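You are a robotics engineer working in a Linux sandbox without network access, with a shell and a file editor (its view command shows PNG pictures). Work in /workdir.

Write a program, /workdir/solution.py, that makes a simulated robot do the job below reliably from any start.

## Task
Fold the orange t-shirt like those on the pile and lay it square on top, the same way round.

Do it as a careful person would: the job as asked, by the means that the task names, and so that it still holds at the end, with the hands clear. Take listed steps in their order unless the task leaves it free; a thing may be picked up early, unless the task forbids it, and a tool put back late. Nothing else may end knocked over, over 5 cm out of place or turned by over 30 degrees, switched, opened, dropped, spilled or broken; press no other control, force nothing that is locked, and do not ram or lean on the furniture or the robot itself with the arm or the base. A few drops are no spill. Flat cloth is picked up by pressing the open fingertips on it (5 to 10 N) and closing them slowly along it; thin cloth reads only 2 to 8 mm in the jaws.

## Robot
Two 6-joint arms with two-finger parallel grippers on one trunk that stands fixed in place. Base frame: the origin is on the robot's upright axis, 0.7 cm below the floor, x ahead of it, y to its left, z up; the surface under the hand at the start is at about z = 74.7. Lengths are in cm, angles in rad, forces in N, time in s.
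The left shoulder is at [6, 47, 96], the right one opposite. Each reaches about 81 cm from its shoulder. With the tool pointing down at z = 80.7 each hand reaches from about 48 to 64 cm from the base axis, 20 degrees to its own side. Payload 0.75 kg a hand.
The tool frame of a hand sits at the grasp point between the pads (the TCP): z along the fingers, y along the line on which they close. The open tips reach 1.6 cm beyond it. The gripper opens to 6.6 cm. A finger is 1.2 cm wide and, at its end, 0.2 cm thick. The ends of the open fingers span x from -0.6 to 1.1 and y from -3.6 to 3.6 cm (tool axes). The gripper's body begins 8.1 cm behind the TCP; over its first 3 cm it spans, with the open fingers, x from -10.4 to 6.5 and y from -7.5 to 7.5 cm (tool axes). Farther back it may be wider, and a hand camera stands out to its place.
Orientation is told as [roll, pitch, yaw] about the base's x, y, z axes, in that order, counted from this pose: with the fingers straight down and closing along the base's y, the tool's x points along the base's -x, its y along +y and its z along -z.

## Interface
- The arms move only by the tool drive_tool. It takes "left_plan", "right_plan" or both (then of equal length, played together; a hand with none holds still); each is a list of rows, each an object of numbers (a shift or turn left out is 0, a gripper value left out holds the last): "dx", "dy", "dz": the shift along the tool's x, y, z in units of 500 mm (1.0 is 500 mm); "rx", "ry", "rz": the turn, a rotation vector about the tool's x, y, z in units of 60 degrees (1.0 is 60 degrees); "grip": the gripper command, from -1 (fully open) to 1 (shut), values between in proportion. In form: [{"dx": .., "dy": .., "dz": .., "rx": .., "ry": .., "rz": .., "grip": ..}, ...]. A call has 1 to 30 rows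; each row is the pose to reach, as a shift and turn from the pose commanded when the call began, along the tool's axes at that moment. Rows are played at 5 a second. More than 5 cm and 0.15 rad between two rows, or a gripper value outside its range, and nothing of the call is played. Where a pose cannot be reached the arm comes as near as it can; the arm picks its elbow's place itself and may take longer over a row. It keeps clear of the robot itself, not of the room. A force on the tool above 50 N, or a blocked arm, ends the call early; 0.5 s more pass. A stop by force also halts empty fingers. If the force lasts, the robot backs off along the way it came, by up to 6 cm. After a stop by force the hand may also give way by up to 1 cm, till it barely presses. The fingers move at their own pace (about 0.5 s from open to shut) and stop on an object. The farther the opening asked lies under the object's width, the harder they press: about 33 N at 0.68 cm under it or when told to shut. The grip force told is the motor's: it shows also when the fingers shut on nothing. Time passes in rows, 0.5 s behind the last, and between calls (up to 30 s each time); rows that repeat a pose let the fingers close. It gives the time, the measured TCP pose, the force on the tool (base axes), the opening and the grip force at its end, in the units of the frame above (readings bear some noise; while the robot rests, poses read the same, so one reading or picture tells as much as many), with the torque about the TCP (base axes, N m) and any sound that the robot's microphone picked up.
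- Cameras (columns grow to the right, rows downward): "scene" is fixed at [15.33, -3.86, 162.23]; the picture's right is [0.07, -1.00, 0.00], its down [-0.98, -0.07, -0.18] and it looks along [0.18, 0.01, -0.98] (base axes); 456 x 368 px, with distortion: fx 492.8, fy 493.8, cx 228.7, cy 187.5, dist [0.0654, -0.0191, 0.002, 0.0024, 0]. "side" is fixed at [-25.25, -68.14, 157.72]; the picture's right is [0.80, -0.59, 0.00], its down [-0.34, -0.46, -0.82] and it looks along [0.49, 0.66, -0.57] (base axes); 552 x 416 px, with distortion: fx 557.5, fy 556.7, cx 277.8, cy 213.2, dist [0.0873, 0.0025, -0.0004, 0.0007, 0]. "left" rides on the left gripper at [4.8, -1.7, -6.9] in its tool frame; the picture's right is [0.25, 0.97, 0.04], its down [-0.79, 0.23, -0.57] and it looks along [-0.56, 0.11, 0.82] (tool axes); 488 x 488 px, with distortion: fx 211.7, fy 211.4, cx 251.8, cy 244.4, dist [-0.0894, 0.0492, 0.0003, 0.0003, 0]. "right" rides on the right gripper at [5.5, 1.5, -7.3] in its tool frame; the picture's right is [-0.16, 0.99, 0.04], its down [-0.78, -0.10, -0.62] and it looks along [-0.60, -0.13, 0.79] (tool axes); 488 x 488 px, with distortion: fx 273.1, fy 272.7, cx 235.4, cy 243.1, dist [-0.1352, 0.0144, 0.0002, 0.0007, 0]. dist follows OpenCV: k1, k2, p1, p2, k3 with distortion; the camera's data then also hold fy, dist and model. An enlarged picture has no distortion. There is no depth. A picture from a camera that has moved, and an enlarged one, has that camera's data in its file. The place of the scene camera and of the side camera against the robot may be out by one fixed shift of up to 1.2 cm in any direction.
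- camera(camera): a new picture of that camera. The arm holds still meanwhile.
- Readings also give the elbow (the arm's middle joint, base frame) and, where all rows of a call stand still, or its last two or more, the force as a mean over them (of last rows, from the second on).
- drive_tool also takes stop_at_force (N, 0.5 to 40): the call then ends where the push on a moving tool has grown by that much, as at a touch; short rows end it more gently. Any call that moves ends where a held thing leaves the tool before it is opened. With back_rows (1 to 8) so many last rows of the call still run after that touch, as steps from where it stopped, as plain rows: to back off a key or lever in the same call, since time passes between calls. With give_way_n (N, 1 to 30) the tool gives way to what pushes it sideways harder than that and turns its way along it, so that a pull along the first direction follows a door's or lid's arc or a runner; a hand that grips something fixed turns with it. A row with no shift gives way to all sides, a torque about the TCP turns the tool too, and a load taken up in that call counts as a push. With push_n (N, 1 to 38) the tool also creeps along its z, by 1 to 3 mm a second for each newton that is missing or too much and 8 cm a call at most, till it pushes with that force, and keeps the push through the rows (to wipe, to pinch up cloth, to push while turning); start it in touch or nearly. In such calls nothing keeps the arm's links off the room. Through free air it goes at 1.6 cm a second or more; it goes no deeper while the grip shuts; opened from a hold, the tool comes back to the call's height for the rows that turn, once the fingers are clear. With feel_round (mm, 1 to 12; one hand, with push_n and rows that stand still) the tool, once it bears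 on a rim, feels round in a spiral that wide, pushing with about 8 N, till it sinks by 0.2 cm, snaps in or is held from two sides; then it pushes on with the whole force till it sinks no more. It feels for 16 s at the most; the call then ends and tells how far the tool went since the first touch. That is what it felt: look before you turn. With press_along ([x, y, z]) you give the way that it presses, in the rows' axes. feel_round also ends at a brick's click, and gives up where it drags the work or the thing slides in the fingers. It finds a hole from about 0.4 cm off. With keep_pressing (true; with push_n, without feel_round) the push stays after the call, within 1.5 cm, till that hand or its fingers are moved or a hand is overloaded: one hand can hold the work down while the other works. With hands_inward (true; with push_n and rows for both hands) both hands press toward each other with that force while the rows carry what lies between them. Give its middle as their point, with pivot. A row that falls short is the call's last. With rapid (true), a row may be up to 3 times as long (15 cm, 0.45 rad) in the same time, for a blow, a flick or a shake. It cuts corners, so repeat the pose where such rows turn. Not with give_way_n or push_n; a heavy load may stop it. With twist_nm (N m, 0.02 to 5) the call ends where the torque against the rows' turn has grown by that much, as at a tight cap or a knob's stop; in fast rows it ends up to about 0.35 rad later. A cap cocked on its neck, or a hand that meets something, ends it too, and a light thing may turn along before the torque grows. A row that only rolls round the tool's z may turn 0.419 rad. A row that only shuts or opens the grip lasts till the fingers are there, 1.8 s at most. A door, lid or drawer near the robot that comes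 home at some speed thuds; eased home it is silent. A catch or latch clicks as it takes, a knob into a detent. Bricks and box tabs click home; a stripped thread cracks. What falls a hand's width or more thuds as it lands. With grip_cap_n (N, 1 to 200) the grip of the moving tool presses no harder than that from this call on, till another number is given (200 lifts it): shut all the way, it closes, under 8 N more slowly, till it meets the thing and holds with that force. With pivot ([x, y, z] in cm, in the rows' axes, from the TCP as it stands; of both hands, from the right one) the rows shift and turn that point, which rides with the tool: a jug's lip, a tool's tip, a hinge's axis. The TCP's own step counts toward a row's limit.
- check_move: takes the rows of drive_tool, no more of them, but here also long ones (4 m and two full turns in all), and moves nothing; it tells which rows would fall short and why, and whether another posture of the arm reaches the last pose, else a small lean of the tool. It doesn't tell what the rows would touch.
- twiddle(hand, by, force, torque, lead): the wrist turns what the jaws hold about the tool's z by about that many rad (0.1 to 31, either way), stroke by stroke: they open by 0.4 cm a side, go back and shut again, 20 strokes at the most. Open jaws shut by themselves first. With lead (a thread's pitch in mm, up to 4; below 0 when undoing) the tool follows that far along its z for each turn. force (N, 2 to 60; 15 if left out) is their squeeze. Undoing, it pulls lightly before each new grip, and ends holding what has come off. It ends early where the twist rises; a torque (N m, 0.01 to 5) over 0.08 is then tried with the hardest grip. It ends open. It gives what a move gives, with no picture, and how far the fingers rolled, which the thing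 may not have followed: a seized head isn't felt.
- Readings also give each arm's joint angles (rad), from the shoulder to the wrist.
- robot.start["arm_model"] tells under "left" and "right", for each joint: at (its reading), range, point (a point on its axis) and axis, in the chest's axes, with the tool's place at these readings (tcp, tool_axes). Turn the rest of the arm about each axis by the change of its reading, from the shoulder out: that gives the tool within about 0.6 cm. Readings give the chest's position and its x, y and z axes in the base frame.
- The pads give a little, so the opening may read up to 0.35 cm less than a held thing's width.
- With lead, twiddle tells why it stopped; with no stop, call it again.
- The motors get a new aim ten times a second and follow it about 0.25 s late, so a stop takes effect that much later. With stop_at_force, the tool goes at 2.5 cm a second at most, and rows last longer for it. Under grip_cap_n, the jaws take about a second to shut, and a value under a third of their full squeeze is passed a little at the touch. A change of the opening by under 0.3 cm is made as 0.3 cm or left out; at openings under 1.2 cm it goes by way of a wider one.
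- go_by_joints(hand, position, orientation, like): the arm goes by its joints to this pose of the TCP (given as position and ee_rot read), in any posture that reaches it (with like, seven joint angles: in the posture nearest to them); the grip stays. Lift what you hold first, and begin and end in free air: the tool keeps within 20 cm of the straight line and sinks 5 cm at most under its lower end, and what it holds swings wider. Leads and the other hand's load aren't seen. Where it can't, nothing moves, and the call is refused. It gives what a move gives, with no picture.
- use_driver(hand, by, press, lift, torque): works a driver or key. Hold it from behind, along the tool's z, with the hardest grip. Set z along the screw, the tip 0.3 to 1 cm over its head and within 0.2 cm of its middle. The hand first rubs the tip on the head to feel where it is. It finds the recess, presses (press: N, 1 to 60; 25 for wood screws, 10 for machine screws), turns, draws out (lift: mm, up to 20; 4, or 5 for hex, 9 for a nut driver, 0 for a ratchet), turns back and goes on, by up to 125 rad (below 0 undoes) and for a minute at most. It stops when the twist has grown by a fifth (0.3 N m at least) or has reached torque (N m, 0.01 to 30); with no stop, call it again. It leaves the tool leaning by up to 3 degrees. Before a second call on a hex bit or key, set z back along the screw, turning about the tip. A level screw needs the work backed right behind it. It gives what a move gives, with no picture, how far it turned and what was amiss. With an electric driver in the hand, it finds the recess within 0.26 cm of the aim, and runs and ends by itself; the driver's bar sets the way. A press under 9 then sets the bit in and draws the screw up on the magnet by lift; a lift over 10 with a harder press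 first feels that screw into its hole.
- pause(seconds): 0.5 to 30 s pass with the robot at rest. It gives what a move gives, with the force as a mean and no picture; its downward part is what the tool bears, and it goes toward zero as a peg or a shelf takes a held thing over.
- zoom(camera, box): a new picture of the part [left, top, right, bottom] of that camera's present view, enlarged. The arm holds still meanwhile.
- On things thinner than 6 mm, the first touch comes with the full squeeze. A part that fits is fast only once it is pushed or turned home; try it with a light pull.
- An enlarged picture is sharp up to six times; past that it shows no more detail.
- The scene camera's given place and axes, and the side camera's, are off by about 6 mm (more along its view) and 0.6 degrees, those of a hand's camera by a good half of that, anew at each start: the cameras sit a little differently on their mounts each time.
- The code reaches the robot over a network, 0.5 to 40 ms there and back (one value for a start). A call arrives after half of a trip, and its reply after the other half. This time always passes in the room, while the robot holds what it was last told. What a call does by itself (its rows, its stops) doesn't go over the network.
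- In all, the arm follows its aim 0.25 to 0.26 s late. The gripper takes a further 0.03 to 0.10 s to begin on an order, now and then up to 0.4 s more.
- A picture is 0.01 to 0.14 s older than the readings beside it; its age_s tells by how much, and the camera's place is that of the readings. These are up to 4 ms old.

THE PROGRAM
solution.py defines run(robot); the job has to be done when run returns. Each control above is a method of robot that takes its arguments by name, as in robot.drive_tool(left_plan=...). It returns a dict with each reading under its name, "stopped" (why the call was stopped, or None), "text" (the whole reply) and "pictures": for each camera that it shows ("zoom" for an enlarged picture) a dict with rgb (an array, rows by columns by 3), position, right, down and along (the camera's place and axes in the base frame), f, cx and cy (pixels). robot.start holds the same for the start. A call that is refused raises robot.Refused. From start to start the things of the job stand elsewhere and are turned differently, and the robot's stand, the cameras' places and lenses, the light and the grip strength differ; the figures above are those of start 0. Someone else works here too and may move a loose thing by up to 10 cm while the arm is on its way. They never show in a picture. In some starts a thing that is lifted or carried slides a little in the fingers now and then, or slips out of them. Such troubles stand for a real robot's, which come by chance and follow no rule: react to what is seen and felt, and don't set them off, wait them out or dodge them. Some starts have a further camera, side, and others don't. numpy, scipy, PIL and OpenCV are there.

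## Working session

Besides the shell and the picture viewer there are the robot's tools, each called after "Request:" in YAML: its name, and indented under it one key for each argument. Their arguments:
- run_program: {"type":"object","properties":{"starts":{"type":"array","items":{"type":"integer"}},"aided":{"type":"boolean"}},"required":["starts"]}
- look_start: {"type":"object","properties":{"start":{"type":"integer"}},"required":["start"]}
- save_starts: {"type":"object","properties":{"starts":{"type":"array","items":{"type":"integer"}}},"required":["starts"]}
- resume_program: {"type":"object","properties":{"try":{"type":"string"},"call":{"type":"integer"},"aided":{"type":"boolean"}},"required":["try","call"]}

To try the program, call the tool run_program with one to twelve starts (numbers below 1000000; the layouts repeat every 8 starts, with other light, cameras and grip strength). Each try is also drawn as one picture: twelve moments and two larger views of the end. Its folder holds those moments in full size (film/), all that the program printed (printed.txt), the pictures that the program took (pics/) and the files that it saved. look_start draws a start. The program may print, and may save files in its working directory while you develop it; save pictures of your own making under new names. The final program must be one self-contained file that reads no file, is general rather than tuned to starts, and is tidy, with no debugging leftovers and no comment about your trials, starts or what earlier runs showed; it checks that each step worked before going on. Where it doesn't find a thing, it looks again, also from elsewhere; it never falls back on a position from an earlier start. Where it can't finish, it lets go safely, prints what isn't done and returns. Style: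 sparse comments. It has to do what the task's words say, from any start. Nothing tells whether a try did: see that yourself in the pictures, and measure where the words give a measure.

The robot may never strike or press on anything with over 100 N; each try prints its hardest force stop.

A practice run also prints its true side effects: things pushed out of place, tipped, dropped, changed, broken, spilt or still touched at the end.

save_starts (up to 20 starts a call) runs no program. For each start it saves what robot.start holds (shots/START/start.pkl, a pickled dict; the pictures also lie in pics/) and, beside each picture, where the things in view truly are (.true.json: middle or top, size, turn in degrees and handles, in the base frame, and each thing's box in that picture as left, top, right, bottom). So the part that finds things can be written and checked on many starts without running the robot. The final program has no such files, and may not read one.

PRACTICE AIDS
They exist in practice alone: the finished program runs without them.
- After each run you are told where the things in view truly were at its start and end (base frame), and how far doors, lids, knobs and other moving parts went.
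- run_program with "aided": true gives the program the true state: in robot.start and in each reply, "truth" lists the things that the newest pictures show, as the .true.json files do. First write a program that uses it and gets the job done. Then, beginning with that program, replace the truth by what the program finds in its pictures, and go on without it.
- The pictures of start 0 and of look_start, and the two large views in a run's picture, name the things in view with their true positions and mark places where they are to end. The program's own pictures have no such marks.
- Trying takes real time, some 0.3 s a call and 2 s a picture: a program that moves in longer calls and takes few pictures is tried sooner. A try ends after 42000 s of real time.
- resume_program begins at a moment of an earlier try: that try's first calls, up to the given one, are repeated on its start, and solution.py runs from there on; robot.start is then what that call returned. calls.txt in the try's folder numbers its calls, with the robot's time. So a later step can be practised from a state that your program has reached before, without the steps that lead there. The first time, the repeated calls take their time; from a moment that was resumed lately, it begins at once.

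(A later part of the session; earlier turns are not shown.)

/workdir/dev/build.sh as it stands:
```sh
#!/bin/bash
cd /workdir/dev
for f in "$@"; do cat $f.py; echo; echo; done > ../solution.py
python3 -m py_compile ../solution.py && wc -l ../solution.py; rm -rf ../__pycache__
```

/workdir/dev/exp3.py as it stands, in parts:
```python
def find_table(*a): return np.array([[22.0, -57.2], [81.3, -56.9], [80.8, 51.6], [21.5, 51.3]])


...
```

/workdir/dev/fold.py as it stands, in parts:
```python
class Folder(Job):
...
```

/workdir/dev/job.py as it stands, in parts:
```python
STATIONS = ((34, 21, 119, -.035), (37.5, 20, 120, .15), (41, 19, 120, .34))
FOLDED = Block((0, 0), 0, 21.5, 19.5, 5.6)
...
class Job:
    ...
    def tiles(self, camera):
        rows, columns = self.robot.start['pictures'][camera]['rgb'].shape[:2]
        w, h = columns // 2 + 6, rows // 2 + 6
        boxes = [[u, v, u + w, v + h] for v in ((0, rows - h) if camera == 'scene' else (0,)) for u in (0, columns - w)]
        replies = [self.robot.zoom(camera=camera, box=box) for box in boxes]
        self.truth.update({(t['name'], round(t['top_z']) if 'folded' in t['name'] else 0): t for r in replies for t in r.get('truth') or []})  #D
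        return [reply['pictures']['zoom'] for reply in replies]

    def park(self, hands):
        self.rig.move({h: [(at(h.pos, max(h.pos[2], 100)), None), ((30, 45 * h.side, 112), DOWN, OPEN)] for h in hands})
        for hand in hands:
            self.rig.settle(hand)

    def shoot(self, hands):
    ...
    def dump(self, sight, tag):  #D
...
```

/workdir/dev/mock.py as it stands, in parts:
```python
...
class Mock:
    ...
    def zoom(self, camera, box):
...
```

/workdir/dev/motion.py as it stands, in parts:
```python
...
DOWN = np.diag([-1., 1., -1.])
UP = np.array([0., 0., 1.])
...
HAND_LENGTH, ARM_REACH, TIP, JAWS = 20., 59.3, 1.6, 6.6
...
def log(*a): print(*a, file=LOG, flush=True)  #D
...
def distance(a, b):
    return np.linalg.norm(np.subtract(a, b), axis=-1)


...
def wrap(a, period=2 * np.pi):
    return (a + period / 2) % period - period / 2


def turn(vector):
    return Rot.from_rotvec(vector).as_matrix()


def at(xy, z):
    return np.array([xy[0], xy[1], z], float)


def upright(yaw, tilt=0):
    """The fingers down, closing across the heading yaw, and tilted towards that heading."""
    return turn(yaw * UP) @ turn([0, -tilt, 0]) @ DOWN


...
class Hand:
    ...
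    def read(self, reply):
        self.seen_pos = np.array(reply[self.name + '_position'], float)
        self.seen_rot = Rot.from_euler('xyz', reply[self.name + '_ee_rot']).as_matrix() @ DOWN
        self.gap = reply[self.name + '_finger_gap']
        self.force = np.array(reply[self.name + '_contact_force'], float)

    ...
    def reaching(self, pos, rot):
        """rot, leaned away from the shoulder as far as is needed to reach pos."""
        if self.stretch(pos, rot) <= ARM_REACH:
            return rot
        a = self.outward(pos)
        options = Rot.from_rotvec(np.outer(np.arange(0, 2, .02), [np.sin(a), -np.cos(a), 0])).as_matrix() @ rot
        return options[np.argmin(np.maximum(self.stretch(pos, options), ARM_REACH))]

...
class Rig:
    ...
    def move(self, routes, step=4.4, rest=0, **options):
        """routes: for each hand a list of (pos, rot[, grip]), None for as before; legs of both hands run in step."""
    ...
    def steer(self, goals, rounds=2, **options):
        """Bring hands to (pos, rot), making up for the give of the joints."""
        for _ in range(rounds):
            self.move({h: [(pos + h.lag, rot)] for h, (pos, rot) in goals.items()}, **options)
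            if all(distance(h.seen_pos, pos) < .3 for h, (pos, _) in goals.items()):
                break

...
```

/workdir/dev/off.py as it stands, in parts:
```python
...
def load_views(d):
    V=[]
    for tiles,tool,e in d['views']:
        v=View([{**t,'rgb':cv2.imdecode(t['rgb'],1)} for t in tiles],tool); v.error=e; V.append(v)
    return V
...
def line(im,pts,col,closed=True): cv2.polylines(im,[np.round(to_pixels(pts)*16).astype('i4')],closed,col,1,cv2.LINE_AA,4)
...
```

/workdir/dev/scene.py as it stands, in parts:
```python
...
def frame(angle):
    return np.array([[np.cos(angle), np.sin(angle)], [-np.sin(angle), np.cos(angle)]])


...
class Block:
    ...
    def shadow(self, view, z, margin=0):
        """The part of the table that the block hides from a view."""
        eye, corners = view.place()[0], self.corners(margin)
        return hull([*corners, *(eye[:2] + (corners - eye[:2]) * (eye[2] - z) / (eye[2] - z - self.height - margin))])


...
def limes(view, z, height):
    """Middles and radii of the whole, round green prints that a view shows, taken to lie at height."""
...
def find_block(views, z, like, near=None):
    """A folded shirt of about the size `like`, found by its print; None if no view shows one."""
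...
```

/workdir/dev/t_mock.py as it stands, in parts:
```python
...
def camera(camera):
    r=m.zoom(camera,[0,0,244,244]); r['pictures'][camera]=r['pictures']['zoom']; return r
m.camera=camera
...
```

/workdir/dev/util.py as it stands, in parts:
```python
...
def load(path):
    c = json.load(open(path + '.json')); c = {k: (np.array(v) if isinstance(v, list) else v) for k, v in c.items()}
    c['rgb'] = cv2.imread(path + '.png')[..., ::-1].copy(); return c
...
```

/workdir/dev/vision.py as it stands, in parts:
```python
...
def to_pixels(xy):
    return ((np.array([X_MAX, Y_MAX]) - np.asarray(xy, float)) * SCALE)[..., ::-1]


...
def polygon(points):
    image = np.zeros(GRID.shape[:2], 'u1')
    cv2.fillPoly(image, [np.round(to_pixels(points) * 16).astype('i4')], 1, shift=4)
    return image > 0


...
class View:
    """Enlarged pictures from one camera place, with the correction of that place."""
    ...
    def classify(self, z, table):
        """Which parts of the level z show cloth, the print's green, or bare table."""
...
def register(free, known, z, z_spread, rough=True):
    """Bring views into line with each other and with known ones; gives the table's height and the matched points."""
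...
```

View /workdir/m.png

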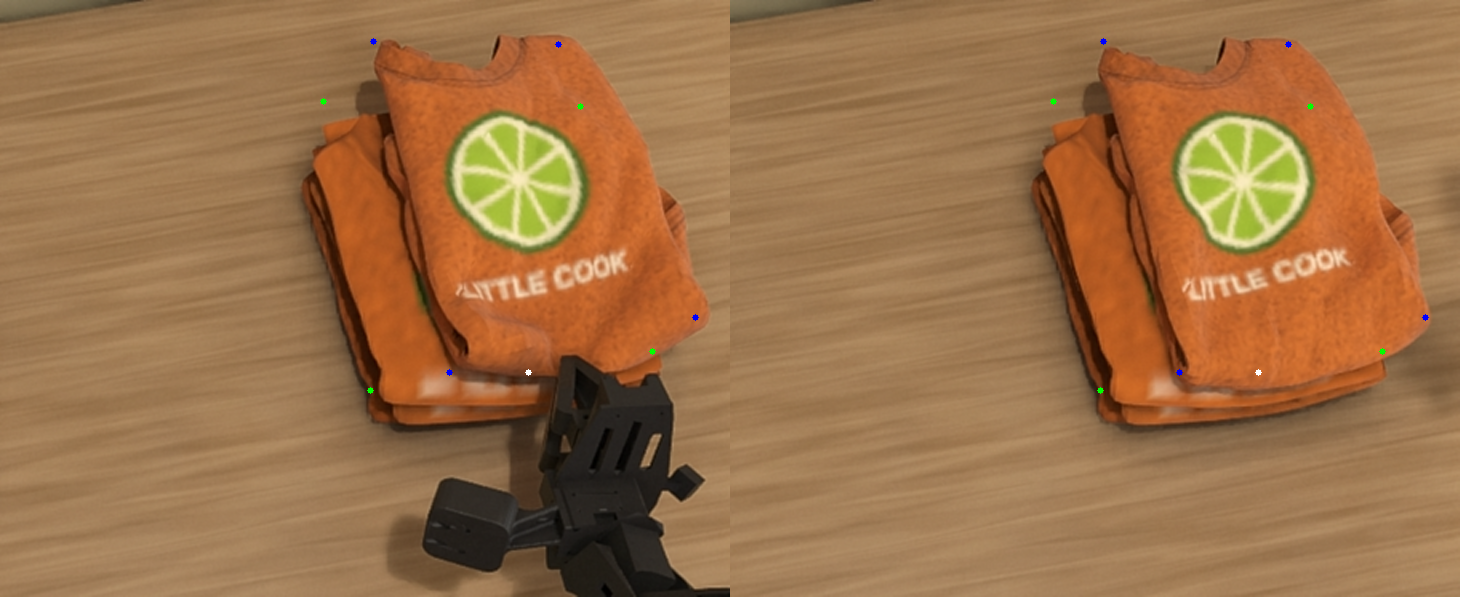

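```bash
cd /workdir/dev; cat > exp4.py <<'E'
def pack(V): return [([{k: (cv2.imencode('.jpg', v, [cv2.IMWRITE_JPEG_QUALITY, 96])[1] if k == 'rgb' else v) for k, v in tile.items()} for tile in v.tiles], v.tool, v.error) for v in V]


def main(robot):
    import re
    job = Folder(robot); L, R = job.hands; rig = job.rig
    views = list(job.shoot(job.hands).values())
    rig.move({R: [((30, -50, 112), DOWN)]})
    for x, y, z, tilt in STATIONS:
        rig.move({R: [((x, -y - 24, z), upright(0, tilt))]}, rest=1)
        views.append(View(job.tiles('right'), (R.seen_pos, R.seen_rot)))
    truth = list(job.truth.values())
    top = max((t for t in truth if 'folded' in t['name']), key=lambda t: t['top_z'])
    k = int(np.argmin(distance(np.array([(49.4,-36.4),(48.4,-26.4),(41.8,-33.2),(47,-44.6),(38.6,-38),(53.8,-19.7),(50.9,-34.5),(42.7,-45.1)]), top['centre'][:2])))
    a = np.radians([24,-36,41,-83,48,-2,18,33][k])
    job.park([L])
    rot = upright(a, np.radians(68)) @ turn(-UP * np.pi / 2)
    p = at(top['centre'][:2] - 12 * frame(a)[0], top['top_z'] + 5) - TIP * rot[:, 2]
    rig.move({R: [(at(top['centre'], 108), upright(a / 2 + .8, .3)), (at(top['centre'][:2] + 12 * frame(a)[0], 108), upright(a, .6) @ turn(-UP * np.pi / 2)), (p, rot)]})
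    rig.steer({R: (p, rot)})
    log('joints', rig.last['right_joint angles'])
    close = [View([robot.zoom(camera='right', box=[60, 0, 428, 368])['pictures']['zoom']], (R.seen_pos, R.seen_rot)), View(job.tiles('scene'))]
    pickle.dump(dict(views=pack(views), close=pack(close), truth=truth), open('pile.pkl', 'wb'))
    job.park([R])
    if k not in (0, 1, 2): return
    rig.move({L: [((40, 22, 104), DOWN)], R: [((32, -22, 104), upright(1))]})
    def rows(h, poses): return [dict(zip(('dx', 'dy', 'dz', 'rx', 'ry', 'rz', 'grip'), map(float, [*(h.rot.T @ (p - h.pos) / 50), *(Rot.from_matrix(h.rot.T @ r).as_rotvec() / (np.pi / 3)), -.4 if k == 0 else 1]))) for p, r in poses]
    y, hgt = ((-2, 0), (-10, 15), (18, 2))[k]
    def pose(h, x, yaw, dy=0, dz=0):
        tip = np.array([x, y + dy, 74 + hgt + dz]); r = h.reaching(tip + TIP * UP, upright(np.radians(yaw))); return tip - TIP * r[:, 2], r
    seps = [24, 20, 18, 17, 16, 15, 14, 13, 12, 11, 10]
    log('SCAN', y, hgt)
    for yl in (-90, -60, -30, 0, 30, 60, 90):
        out = []
        for yr in (-90, -60, -30, 0, 30, 60, 90, 120, 150, 180, 210):
            t = robot.check_move(left_plan=rows(L, [pose(L, 45, yl, 20, 15)] + [pose(L, 30 + s, yl) for s in seps]), right_plan=rows(R, [pose(R, 32, yr, -15, 15)] + [pose(R, 30, yr) for s in seps]))['text']
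            bad = [int(n) for n in re.findall(r'rows? (\d+)', t)]
            out.append('ok' if not bad else str(([99] + seps)[min(bad) - 1]))
            log('  ', yl, yr, t[:300].replace('\n', ' '))
        log('scan', yl, ' '.join(out))
E
./build.sh motion vision scene shirt job fold shim exp4
```

```text
978 ../solution.py
```

Request:
run_program:
  starts: [16,25,26,19,20,21,22,23,27,12,14,15]
  aided: true

```text
start 16: the program ran to its end; ended at 31 s after 121 calls; force stops 0; side effects: none; picture: runs/010_start16/film.png
truly, at the start (base frame, cm): orange t-shirt middle [36.0, -4.8, 77.7], its own corners (two of the hem, then the upper outer ends) [[29.8, -14.2, 75.1], [33.1, -11.2, 75.5], [38.4, -14.7, 74.8], [31.3, 5.5, 74.8]], the middle of its top edge [42.5, -12.8, 74.9], 20% lying open; folded orange t-shirt middle [49.4, -36.4, 79.6]; folded orange t-shirt middle [49.6, -36.9, 77.6]; folded orange t-shirt middle [49.8, -36.1, 75.7]
truly, at the end (base frame, cm): orange t-shirt middle [36.0, -4.8, 77.7], its own corners (two of the hem, then the upper outer ends) [[29.8, -14.2, 75.1], [33.1, -11.2, 75.5], [38.4, -14.7, 74.8], [31.3, 5.5, 74.8]], the middle of its top edge [42.5, -12.8, 74.9], 20% lying open; folded orange t-shirt middle [49.4, -36.4, 79.6]; folded orange t-shirt middle [49.6, -36.9, 77.6]; folded orange t-shirt middle [49.8, -36.1, 75.7]

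start 25: the program ran to its end; ended at 30 s after 120 calls; force stops 0; side effects: none; picture: runs/010_start25/film.png
truly, at the start (base frame, cm): orange t-shirt middle [43.9, 1.9, 77.3], its own corners (two of the hem, then the upper outer ends) [[42.5, -13.1, 75.9], [45.7, -8.1, 75.0], [44.4, -4.9, 74.8], [36.4, 12.9, 74.8]], the middle of its top edge [54.6, 3.9, 75.9], 23% lying open; folded orange t-shirt middle [48.4, -26.4, 79.7]; folded orange t-shirt middle [48.0, -26.9, 77.6]; folded orange t-shirt middle [48.8, -26.7, 75.7]
truly, at the end (base frame, cm): orange t-shirt middle [43.9, 1.9, 77.3], its own corners (two of the hem, then the upper outer ends) [[42.5, -13.1, 75.9], [45.7, -8.1, 75.0], [44.4, -4.9, 74.8], [36.4, 12.9, 74.8]], the middle of its top edge [54.6, 3.9, 75.9], 23% lying open; folded orange t-shirt middle [48.4, -26.4, 79.7]; folded orange t-shirt middle [48.0, -26.9, 77.6]; folded orange t-shirt middle [48.8, -26.7, 75.7]

start 26: the program ran to its end; ended at 29 s after 121 calls; force stops 0; side effects: none; picture: runs/010_start26/film.png
truly, at the start (base frame, cm): orange t-shirt middle [48.5, 8.8, 76.8], its own corners (two of the hem, then the upper outer ends) [[40.3, 12.6, 73.9], [44.9, 7.4, 73.8], [47.3, 2.6, 73.8], [38.9, 19.5, 73.8]], the middle of its top edge [59.2, 7.5, 75.0], 19% lying open; folded orange t-shirt middle [41.8, -33.2, 78.6]; folded orange t-shirt middle [42.1, -33.7, 76.6]; folded orange t-shirt middle [42.1, -32.9, 74.7]
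truly, at the end (base frame, cm): orange t-shirt middle [48.5, 8.8, 76.8], its own corners (two of the hem, then the upper outer ends) [[40.3, 12.6, 73.9], [44.9, 7.4, 73.8], [47.3, 2.6, 73.8], [38.9, 19.5, 73.8]], the middle of its top edge [59.2, 7.5, 75.0], 19% lying open; folded orange t-shirt middle [41.8, -33.2, 78.6]; folded orange t-shirt middle [42.1, -33.7, 76.6]; folded orange t-shirt middle [42.1, -32.9, 74.7]

start 19: the program ran to its end; ended at 24 s after 41 calls; force stops 0; side effects: none; picture: runs/010_start19/film.png
truly, at the start (base frame, cm): orange t-shirt middle [43.2, -4.4, 77.4], its own corners (two of the hem, then the upper outer ends) [[35.9, -6.6, 74.2], [41.8, -4.7, 75.2], [45.5, -12.7, 74.1], [37.5, 5.4, 74.1]], the middle of its top edge [54.5, -9.6, 74.7], 17% lying open; folded orange t-shirt middle [47.0, -44.6, 78.9]; folded orange t-shirt middle [46.4, -44.7, 76.9]
truly, at the end (base frame, cm): orange t-shirt middle [43.2, -4.4, 77.4], its own corners (two of the hem, then the upper outer ends) [[35.9, -6.6, 74.2], [41.8, -4.7, 75.2], [45.5, -12.7, 74.1], [37.5, 5.4, 74.1]], the middle of its top edge [54.5, -9.6, 74.7], 17% lying open; folded orange t-shirt middle [47.0, -44.6, 78.9]; folded orange t-shirt middle [46.4, -44.7, 76.9]; folded orange t-shirt middle [47.1, -45.1, 74.9]

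start 20: the program ran to its end; ended at 28 s after 43 calls; force stops 0; side effects: none; picture: runs/010_start20/film.png
truly, at the start (base frame, cm): orange t-shirt middle [45.6, -8.2, 76.7], its own corners (two of the hem, then the upper outer ends) [[37.5, -8.3, 74.1], [39.8, -16.2, 74.3], [44.5, -17.0, 74.0], [40.2, 1.5, 74.0]], the middle of its top edge [56.4, -9.7, 75.2], 20% lying open; folded orange t-shirt middle [38.6, -38.0, 78.9]; folded orange t-shirt middle [39.0, -38.4, 76.8]; folded orange t-shirt middle [38.9, -37.6, 74.9]
truly, at the end (base frame, cm): orange t-shirt middle [45.6, -8.2, 76.7], its own corners (two of the hem, then the upper outer ends) [[37.5, -8.3, 74.1], [39.8, -16.2, 74.3], [44.5, -17.0, 74.0], [40.2, 1.5, 74.0]], the middle of its top edge [56.4, -9.7, 75.2], 20% lying open; folded orange t-shirt middle [38.6, -38.0, 78.9]; folded orange t-shirt middle [39.0, -38.4, 76.8]; folded orange t-shirt middle [38.9, -37.6, 74.9]

start 21: the program ran to its end; ended at 27 s after 42 calls; force stops 0; side effects: none; picture: runs/010_start21/film.png
truly, at the start (base frame, cm): orange t-shirt middle [46.9, 9.9, 76.9], its own corners (two of the hem, then the upper outer ends) [[41.6, 13.6, 74.0], [47.7, 13.1, 75.9], [52.3, 3.9, 73.9], [41.3, 17.0, 73.9]], the middle of its top edge [58.8, 10.7, 74.0], 20% lying open; folded orange t-shirt middle [53.8, -19.8, 78.7]; folded orange t-shirt middle [53.7, -20.4, 76.7]; folded orange t-shirt middle [54.3, -19.7, 74.8]
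truly, at the end (base frame, cm): orange t-shirt middle [46.9, 9.9, 76.9], its own corners (two of the hem, then the upper outer ends) [[41.6, 13.6, 74.0], [47.7, 13.1, 75.9], [52.3, 3.9, 73.9], [41.3, 17.0, 73.9]], the middle of its top edge [58.8, 10.7, 74.0], 20% lying open

start 22: the program ran to its end; ended at 27 s after 43 calls; force stops 0; side effects: none; picture: runs/010_start22/film.png
truly, at the start (base frame, cm): orange t-shirt middle [45.7, 2.9, 76.5], its own corners (two of the hem, then the upper outer ends) [[43.1, -0.5, 74.3], [47.3, -4.7, 78.2], [45.1, -8.5, 73.4], [38.2, 10.2, 73.4]], the middle of its top edge [55.0, 0.5, 74.3], 17% lying open; folded orange t-shirt middle [50.9, -34.5, 78.2]; folded orange t-shirt middle [51.0, -35.1, 76.2]; folded orange t-shirt middle [51.3, -34.3, 74.2]
truly, at the end (base frame, cm): orange t-shirt middle [45.7, 2.9, 76.5], its own corners (two of the hem, then the upper outer ends) [[43.1, -0.5, 74.3], [47.3, -4.7, 78.2], [45.1, -8.5, 73.4], [38.2, 10.2, 73.4]], the middle of its top edge [55.0, 0.5, 74.3], 17% lying open; folded orange t-shirt middle [50.9, -34.5, 78.2]; folded orange t-shirt middle [51.0, -35.1, 76.2]; folded orange t-shirt middle [51.3, -34.3, 74.2]

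start 23: the program ran to its end; ended at 27 s after 43 calls; force stops 0; side effects: none; picture: runs/010_start23/film.png
truly, at the start (base frame, cm): orange t-shirt middle [39.3, 1.6, 76.5], its own corners (two of the hem, then the upper outer ends) [[33.2, 1.2, 73.3], [40.7, -3.5, 73.6], [42.7, -4.0, 73.3], [35.6, 7.8, 73.3]], the middle of its top edge [49.4, -0.1, 73.3], 17% lying open; folded orange t-shirt middle [42.7, -45.1, 78.1]; folded orange t-shirt middle [42.9, -45.6, 76.1]; folded orange t-shirt middle [43.0, -44.8, 74.1]
truly, at the end (base frame, cm): orange t-shirt middle [39.3, 1.6, 76.5], its own corners (two of the hem, then the upper outer ends) [[33.2, 1.2, 73.3], [40.7, -3.5, 73.6], [42.7, -4.0, 73.3], [35.6, 7.8, 73.3]], the middle of its top edge [49.4, -0.1, 73.3], 17% lying open; folded orange t-shirt middle [42.7, -45.1, 78.1]; folded orange t-shirt middle [42.9, -45.6, 76.1]; folded orange t-shirt middle [43.0, -44.8, 74.1]

start 27: the program ran to its end; ended at 24 s after 41 calls; force stops 0; side effects: none; picture: runs/010_start27/film.png
truly, at the start (base frame, cm): orange t-shirt middle [43.2, -4.4, 77.4], its own corners (two of the hem, then the upper outer ends) [[35.9, -6.6, 74.2], [41.8, -4.7, 75.2], [45.5, -12.7, 74.1], [37.5, 5.4, 74.1]], the middle of its top edge [54.5, -9.6, 74.7], 17% lying open
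truly, at the end (base frame, cm): orange t-shirt middle [43.2, -4.4, 77.4], its own corners (two of the hem, then the upper outer ends) [[35.9, -6.6, 74.2], [41.8, -4.7, 75.2], [45.5, -12.7, 74.1], [37.5, 5.4, 74.1]], the middle of its top edge [54.5, -9.6, 74.7], 17% lying open; folded orange t-shirt middle [47.0, -44.6, 78.9]; folded orange t-shirt middle [46.4, -44.7, 76.9]; folded orange t-shirt middle [47.1, -45.1, 74.9]

start 12: the program ran to its end; ended at 28 s after 43 calls; force stops 0; side effects: none; picture: runs/010_start12/film.png
truly, at the start (base frame, cm): orange t-shirt middle [45.6, -8.2, 76.7], its own corners (two of the hem, then the upper outer ends) [[37.5, -8.3, 74.1], [39.8, -16.2, 74.3], [44.5, -17.0, 74.0], [40.2, 1.5, 74.0]], the middle of its top edge [56.4, -9.7, 75.2], 20% lying open; folded orange t-shirt middle [38.6, -38.0, 78.9]; folded orange t-shirt middle [39.0, -38.4, 76.8]; folded orange t-shirt middle [38.9, -37.6, 74.9]
truly, at the end (base frame, cm): orange t-shirt middle [45.6, -8.2, 76.7], its own corners (two of the hem, then the upper outer ends) [[37.5, -8.3, 74.1], [39.8, -16.2, 74.3], [44.5, -17.0, 74.0], [40.2, 1.5, 74.0]], the middle of its top edge [56.4, -9.7, 75.2], 20% lying open; folded orange t-shirt middle [38.6, -38.0, 78.9]; folded orange t-shirt middle [39.0, -38.4, 76.8]; folded orange t-shirt middle [38.9, -37.6, 74.9]

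start 14: the program ran to its end; ended at 28 s after 43 calls; force stops 0; side effects: none; picture: runs/010_start14/film.png
truly, at the start (base frame, cm): orange t-shirt middle [45.7, 2.9, 76.5], its own corners (two of the hem, then the upper outer ends) [[43.1, -0.5, 74.3], [47.3, -4.7, 78.2], [45.1, -8.5, 73.4], [38.2, 10.2, 73.4]], the middle of its top edge [55.0, 0.5, 74.3], 17% lying open
truly, at the end (base frame, cm): orange t-shirt middle [45.7, 2.9, 76.5], its own corners (two of the hem, then the upper outer ends) [[43.1, -0.5, 74.3], [47.3, -4.7, 78.2], [45.1, -8.5, 73.4], [38.2, 10.2, 73.4]], the middle of its top edge [55.0, 0.5, 74.3], 17% lying open; folded orange t-shirt middle [50.9, -34.5, 78.2]; folded orange t-shirt middle [51.0, -35.1, 76.2]; folded orange t-shirt middle [51.3, -34.3, 74.2]

start 15: the program ran to its end; ended at 28 s after 43 calls; force stops 0; side effects: none; picture: runs/010_start15/film.png
truly, at the start (base frame, cm): orange t-shirt middle [39.3, 1.6, 76.5], its own corners (two of the hem, then the upper outer ends) [[33.2, 1.2, 73.3], [40.7, -3.5, 73.6], [42.7, -4.0, 73.3], [35.6, 7.8, 73.3]], the middle of its top edge [49.4, -0.1, 73.3], 17% lying open; folded orange t-shirt middle [42.7, -45.1, 78.1]; folded orange t-shirt middle [42.9, -45.6, 76.1]; folded orange t-shirt middle [43.0, -44.8, 74.1]
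truly, at the end (base frame, cm): orange t-shirt middle [39.3, 1.6, 76.5], its own corners (two of the hem, then the upper outer ends) [[33.2, 1.2, 73.3], [40.7, -3.5, 73.6], [42.7, -4.0, 73.3], [35.6, 7.8, 73.3]], the middle of its top edge [49.4, -0.1, 73.3], 17% lying open; folded orange t-shirt middle [42.7, -45.1, 78.1]; folded orange t-shirt middle [42.9, -45.6, 76.1]; folded orange t-shirt middle [43.0, -44.8, 74.1]
```

```bash
cd /workdir; for k in 16 25 26; do echo "      -90 -60 -30 0 30 60 90 120 150 180 210"; grep -i '^scan' runs/010_start$k/log.txt | column -t; done; grep '^   0 150\|^   30 120\|^   0 210' runs/010_start16/log.txt | cut -c1-330; grep -h '^joints\|!' runs/010*/log.txt | cut -c1-200
```

```text
      -90 -60 -30 0 30 60 90 120 150 180 210
      -90 -60 -30 0 30 60 90 120 150 180 210
      -90 -60 -30 0 30 60 90 120 150 180 210
   0 150 every row is in reach
   0 210 every row is in reach
   30 120 every row is in reach
  ! None ['right hand out of reach, approached as far as the arm can: row 22 (row 22: joint 6 at its end (1 is at the shoulder); short by 3.5 cm and 0.07 rad)']
  ! None ['right hand out of reach, approached as far as the arm can: row 1 (row 1: joint 6 at its end (1 is at the shoulder); short by 3.9 cm and 0.07 rad)']
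  ! None ['right hand out of reach, approached as far as the arm can: row 1 (row 1: joint 6 at its end (1 is at the shoulder); short by 3.8 cm and 0.07 rad)']
joints [-0.021, -0.278, 0.0, 2.349, 0.972, 0.738, -3.028]
  ! None ["right hand out of reach, approached as far as the arm can: row 20 (row 20: the arm can't take that pose from this posture; short by 3.9 cm and 0.07 rad)"]
  ! None ['right hand out of reach, approached as far as the arm can: row 1 (row 1: joint 6 at its end (1 is at the shoulder); short by 3.4 cm and 0.07 rad)']
  ! None ['right hand out of reach, approached as far as the arm can: row 1 (row 1: joint 6 at its end (1 is at the shoulder); short by 3.7 cm and 0.07 rad)']
joints [0.253, 0.005, 0.0, 2.246, 1.307, 0.049, -2.92]
  ! None ['right hand out of reach, approached as far as the arm can: row 20 (row 20: joint 6 at its end (1 is at the shoulder); short by 2.9 cm and 0.052 rad)']
  ! None ['right hand out of reach, approached as far as the arm can: row 1 (row 1: joint 6 at its end (1 is at the shoulder); short by 3.8 cm and 0.07 rad)']
  ! None ['right hand out of reach, approached as far as the arm can: row 1 (row 1: joint 6 at its end (1 is at the shoulder); short by 3.8 cm and 0.07 rad)']
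joints [-0.206, -0.197, 0.0, 2.304, 1.016, 0.661, -3.067]
  ! None ['right hand out of reach, approached as far as the arm can: row 20 (row 20: joint 6 at its end (1 is at the shoulder); short by 3.1 cm and 0.052 rad)']
  ! None ['right hand out of reach, approached as far as the arm can: row 1 (row 1: joint 6 at its end (1 is at the shoulder); short by 3.7 cm and 0.07 rad)']
  ! None ['right hand out of reach, approached as far as the arm can: row 1 (row 1: joint 6 at its end (1 is at the shoulder); short by 3.6 cm and 0.07 rad)']
joints [0.133, -0.07, 0.0, 2.286, 1.293, 0.237, -3.04]
joints [0.744, 0.864, 0.0, 1.349, -0.878, 1.787, 0.827]
  ! None ['right hand out of reach, approached as far as the arm can: row 22 (row 22: joint 6 at its end (1 is at the shoulder); short by 3.3 cm and 0.07 rad)']
  ! None ['right hand out of reach, approached as far as the arm can: row 1 (row 1: joint 6 at its end (1 is at the shoulder); short by 3.9 cm and 0.07 rad)']
  ! None ['right hand out of reach, approached as far as the arm can: row 1 (row 1: joint 6 at its end (1 is at the shoulder); short by 3.9 cm and 0.07 rad)']
joints [-0.021, -0.283, 0.0, 2.347, 0.97, 0.738, -3.028]
joints [1.065, 0.482, 0.0, 2.204, -1.799, 1.011, 1.063]
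  ! None ["right hand out of reach, approached as far as the arm can: row 20 (row 20: the arm can't take that pose from this posture; short by 3.9 cm and 0.07 rad)"]
  ! None ["right hand out of reach, approached as far as the arm can: row 1 (row 1: the arm can't take that pose from this posture; short by 3.7 cm and 0.07 rad)"]
  ! None ["right hand out of reach, approached as far as the arm can: row 1 (row 1: the arm can't take that pose from this posture; short by 3.7 cm and 0.07 rad)"]
joints [0.255, 0.009, 0.0, 2.231, 1.065, 0.052, -2.674]
  ! None ['right hand out of reach, approached as far as the arm can: row 20 (row 20: joint 6 at its end (1 is at the shoulder); short by 3.1 cm and 0.052 rad)']
  ! None ['right hand out of reach, approached as far as the arm can: row 1 (row 1: joint 6 at its end (1 is at the shoulder); short by 4.1 cm and 0.07 rad)']
  ! None ['right hand out of reach, approached as far as the arm can: row 1 (row 1: joint 6 at its end (1 is at the shoulder); short by 3.6 cm and 0.07 rad)']
joints [-0.201, -0.195, 0.0, 2.299, 1.005, 0.663, -3.053]
joints [1.171, 0.654, 0.0, 1.758, -1.14, 1.44, 0.834]
  ! None ['right hand out of reach, approached as far as the arm can: row 21 (row 21: joint 6 at its end (1 is at the shoulder); short by 1.0 cm and 0.017 rad)']
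  ! None ['right hand out of reach, approached as far as the arm can: row 1 (row 1: joint 6 at its end (1 is at the shoulder); short by 4.2 cm and 0.087 rad)']
  ! None ['right hand out of reach, approached as far as the arm can: row 1 (row 1: joint 6 at its end (1 is at the shoulder); short by 4.2 cm and 0.087 rad)']
joints [0.148, -0.208, 0.0, 2.372, 1.133, 0.469, -3.049]
joints [0.742, 0.866, 0.0, 1.354, -0.874, 1.789, 0.833]bash: column: command not found
bash: column: command not found
bash: column: command not found
```

```bash
cd /workdir; for k in 16 25 26; do echo "yl/yr    -90 -60 -30   0  30  60  90 120 150 180 210"; grep -i '^scan' runs/010_start$k/log.txt | awk '{printf "%s",$1; for(i=2;i<=NF;i++) printf "%4s",$i; print ""}'; done; grep '^   0 0 \|^   0 90\|^   30 60' runs/010_start16/log.txt | cut -c1-330;  grep '^   0 180 ' runs/010_start26/log.txt | cut -c1-330
```

```text
yl/yr    -90 -60 -30   0  30  60  90 120 150 180 210
SCAN  -2   0
scan -90  ok  ok  ok  13  ok  ok  ok  ok  ok  ok  ok
scan -60  ok  ok  ok  13  10  ok  ok  ok  ok  ok  ok
scan -30  ok  ok  ok  13  10  ok  ok  ok  ok  ok  ok
scan   0  ok  ok  ok  13  10  ok  ok  ok  ok  ok  ok
scan  30  ok  ok  ok  13  10  ok  ok  ok  ok  ok  ok
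scan  60  ok  ok  ok  13  10  ok  ok  ok  ok  ok  ok
scan  90  ok  ok  ok  13  ok  ok  ok  ok  ok  ok  ok
yl/yr    -90 -60 -30   0  30  60  90 120 150 180 210
SCAN -10  15
scan -90  ok  ok  ok  11  17  14  ok  ok  ok  ok  ok
scan -60  ok  ok  ok  11  18  15  ok  ok  ok  ok  ok
scan -30  ok  ok  ok  11  17  14  ok  ok  ok  ok  ok
scan   0  ok  ok  ok  11  17  14  ok  ok  ok  ok  ok
scan  30  ok  ok  ok  11  17  14  ok  ok  ok  ok  ok
scan  60  ok  ok  ok  11  18  15  ok  ok  ok  ok  ok
scan  90  ok  ok  ok  11  17  14  ok  ok  ok  ok  ok
yl/yr    -90 -60 -30   0  30  60  90 120 150 180 210
SCAN  18   2
scan -90  ok  ok  ok  ok  ok  ok  ok  ok  ok  ok  24
scan -60  ok  ok  ok  ok  ok  ok  ok  ok  ok  ok  24
scan -30  ok  ok  ok  ok  ok  ok  ok  ok  ok  ok  24
scan   0  ok  ok  ok  ok  ok  ok  ok  ok  ok  ok  24
scan  30  ok  ok  ok  ok  ok  ok  ok  ok  ok  ok  24
scan  60  ok  ok  ok  ok  ok  ok  ok  ok  ok  ok  24
scan  90  ok  ok  ok  ok  ok  ok  ok  ok  ok  ok  24
   0 0 left hand would fall short: row 9, 10, 11, 12 (row 9: the arm would meet the other arm; short by 0.4 cm and 0.0 rad; another posture of the arm reaches the last pose)
   0 90 every row is in reach
   30 60 every row is in reach
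   0 180 every row is in reach
```

```bash
cd /workdir/dev; cat > t_pile.py <<'E'
exec(open('/workdir/dev/off.py').read())
for k in sys.argv[1:]:
    d=pickle.load(open(f'/workdir/runs/010_start{k}/pile.pkl','rb')); V=load_views(d)
    top=max((t for t in d['truth'] if 'folded' in t['name']),key=lambda t:t['top_z']); zt=top['top_z']-6.0
    t=time.time(); z,links=register(V,[],74.7,2); spots=np.concatenate([p[:,0] for _,_,p in links]); table=find_table(V,spots)
    register(V,[],zt,.1,rough=False)
    print(k,'z %.2f true %.2f'%(z,zt),'t %.0f'%(time.time()-t),[sum(len(p) for a,b,p in links if v in (a,b)) for v in V],table.round().tolist(),flush=True)
    d['views']=[(a,b,v.error) for (a,b,_),v in zip(d['views'],V)]; d.update(z=zt,table=table,top=top); pickle.dump(d,open(f'/workdir/runs/010_start{k}/reg.pkl','wb'))
E
(OMP_NUM_THREADS=1 python3 t_pile.py 16 25 26 19 20 21 & OMP_NUM_THREADS=1 python3 t_pile.py 22 23 27 12 14 15; wait)
cat > t_pile2.py <<'E'
exec(open('/workdir/dev/off.py').read())
ims=[]
for k in (16,25,26,19,27,20,12,21,22,14,23,15):
    d=pickle.load(open(f'/workdir/runs/010_start{k}/reg.pkl','rb')); V=load_views(d); z=d['z']; top=polygon(d['table'])
    for v in V: v.classify(z,top)
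    a=np.radians([24,-36,41,-83,48,-2,18,33][k%8]); c=np.array(d['top']['centre'][:2]); out=[]
    for W in (V[:7],V):
        b=find_block(W,z,FOLDED)
        out.append('none' if b is None else '%s %5.1f %s lime %s'%((b.centre-c).round(1),np.degrees(wrap(b.angle-a)),np.array([b.length,b.width,b.height]).round(1),((b.lime-b.centre)@b.axes.T).round(1)))
    print(k,[len(limes(v,z,5.6)) for v in V],' | '.join(out),flush=True)
    if k in (22,25,20):
        u,w=to_pixels(c).astype(int)
        for i in (0,2,4,7,8):
            im=V[i].rgb.clip(0,255).astype('u1')[...,::-1].copy()
            for m,col in ((V[i].cloth,(255,0,0)),(V[i].green,(0,0,255))): cv2.drawContours(im,cv2.findContours(m.astype('u1'),cv2.RETR_LIST,1)[0],-1,col,1)
            if b: line(im,b.shadow(V[i],z),(255,255,255))
            ims.append(cv2.resize(im[w-105:w+95,u-95:u+105],None,fx=1.4,fy=1.4))
cv2.imwrite('/workdir/m.png',np.vstack([np.hstack(ims[i:i+5]) for i in range(0,15,5)]))
E
python3 t_pile2.py
```

```text
16 z 74.79 true 74.70 t 14 [440, 115, 230, 251, 369, 344, 345, 161, 262, 253] [[21.0, -69.0], [78.0, -66.0], [72.0, 44.0], [14.0, 40.0]]
22 z 74.14 true 73.30 t 15 [361, 230, 231, 308, 266, 316, 301, 189, 186, 184] [[31.0, -66.0], [88.0, -58.0], [72.0, 49.0], [16.0, 41.0]]
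25 z 74.58 true 74.80 t 13 [253, 172, 193, 225, 257, 277, 297, 155, 168, 203] [[24.0, -61.0], [79.0, -59.0], [75.0, 51.0], [20.0, 49.0]]
23 z 71.79 true 73.20 t 13 [244, 260, 202, 381, 298, 369, 330, 158, 205, 237] [[13.0, -67.0], [74.0, -71.0], [81.0, 41.0], [20.0, 45.0]]
26 z 73.14 true 73.80 t 11 [397, 123, 86, 210, 122, 295, 208, 62, 79, 156] [[27.0, -56.0], [74.0, -56.0], [76.0, 54.0], [28.0, 55.0]]
27 z 73.30 true 74.00 t 13 [542, 183, 240, 235, 294, 341, 335, 158, 159, 255] [[12.0, -68.0], [72.0, -74.0], [84.0, 36.0], [24.0, 42.0]]
19 z 74.73 true 74.00 t 12 [142, 79, 147, 119, 203, 178, 204, 101, 120, 141] [[11.0, -66.0], [69.0, -73.0], [83.0, 34.0], [24.0, 42.0]]
12 z 74.04 true 74.00 t 14 [271, 122, 174, 193, 267, 276, 341, 114, 165, 295] [[18.0, -69.0], [73.0, -75.0], [84.0, 34.0], [29.0, 39.0]]
20 z 74.14 true 74.00 t 15 [400, 155, 156, 238, 272, 338, 362, 107, 172, 332] [[17.0, -69.0], [77.0, -75.0], [88.0, 33.0], [29.0, 40.0]]
14 z 73.72 true 73.30 t 15 [537, 236, 257, 304, 368, 351, 404, 220, 267, 274] [[32.0, -66.0], [91.0, -58.0], [75.0, 50.0], [16.0, 42.0]]
21 z 73.76 true 73.90 t 14 [417, 209, 330, 172, 386, 218, 361, 293, 302, 188] [[22.0, -58.0], [82.0, -58.0], [82.0, 52.0], [22.0, 52.0]]
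15 z 72.83 true 73.20 t 14 [186, 257, 162, 443, 329, 416, 366, 147, 260, 242] [[12.0, -66.0], [72.0, -70.0], [81.0, 39.0], [21.0, 44.0]]
16 [1, 0, 0, 0, 1, 0, 1, 0, 1, 1] [-0.1 -0.2]   4.5 [22.3 19.9  5.5] lime [-3.5  1.3] | [-0.2 -0.2]   3.7 [22.1 19.9  5.4] lime [-3.4  1.2]
25 [0, 0, 0, 1, 0, 0, 0, 0, 0, 0] [-0.1 -0.3]   1.9 [21.7 20.2  5.1] lime [-3.6  1.1] | [ 0.1 -0.2]   1.5 [21.8 20.4  5.1] lime [-3.7  0.9]
26 [0, 0, 1, 0, 1, 0, 0, 1, 1, 0] [1.4 0.3]   2.4 [20.7 19.5  5.4] lime [-4.3  1.2] | [ 0.9 -0.3]   1.4 [21.8 19.8  5. ] lime [-3.6  1.1]
19 [0, 0, 0, 0, 1, 0, 1, 0, 1, 0] [-0.7 -0. ]   0.4 [21.1 20.5  5.4] lime [-3.6  0.7] | [-0.5 -0.2]   1.3 [21.8 20.7  4.9] lime [-3.8  0.7]
27 [1, 0, 0, 0, 1, 0, 1, 0, 1, 1] [-0.2 -0.1]   4.1 [21.2 20.1  5.7] lime [-3.3  1.3] | [ 0.1 -0.4]   3.4 [21.6 20.3  5.2] lime [-3.6  1. ]
20 [1, 0, 1, 0, 1, 0, 1, 1, 1, 0] [0.7 0.9]   2.3 [20.8 19.7  5.4] lime [-4.5  1.1] | [0.6 0.7]   2.4 [20.6 20.   5.1] lime [-4.3  1.2]
12 [0, 0, 1, 0, 1, 0, 1, 1, 1, 0] [0.8 0.4]   1.7 [20.9 19.6  5.4] lime [-4.5  1. ] | [ 0.2 -0.4]   1.0 [21.6 19.8  5.2] lime [-3.4  1. ]
21 [1, 0, 0, 0, 0, 0, 1, 0, 0, 1] [-0.  -0.4]   0.4 [21.6 19.8  5.4] lime [-3.5  1. ] | [-0.1 -0.3]   0.4 [21.6 19.8  5.5] lime [-3.5  0.9]
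22 [0, 0, 0, 0, 1, 0, 0, 0, 0, 0] [-0.4 -0.4]   0.9 [22.3 19.9  5.4] lime [-3.3  0.9] | [-0.2 -0.4]   1.2 [22.2 20.1  5.1] lime [-3.4  1. ]
14 [1, 0, 0, 0, 1, 0, 1, 0, 1, 1] [ 0.2 -0.1]   0.1 [22.2 19.3  5.2] lime [-3.3  1. ] | [ 0.2 -0. ]   0.5 [22.1 19.6  5.1] lime [-3.3  0.9]
23 [0, 0, 0, 0, 1, 0, 1, 0, 1, 0] [0.8 0.9]   2.1 [20.9 19.6  5.4] lime [-4.5  1.2] | [0.7 0.7]   2.8 [20.8 20.   4.9] lime [-4.2  1.3]
15 [0, 0, 1, 0, 1, 0, 1, 1, 1, 0] [0.2 0.9]  -0.2 [20.7 19.5  5.3] lime [-4.5  1.1] | [0.2 0.8]  -0.3 [20.6 20.   4.9] lime [-4.4  1.1]
```

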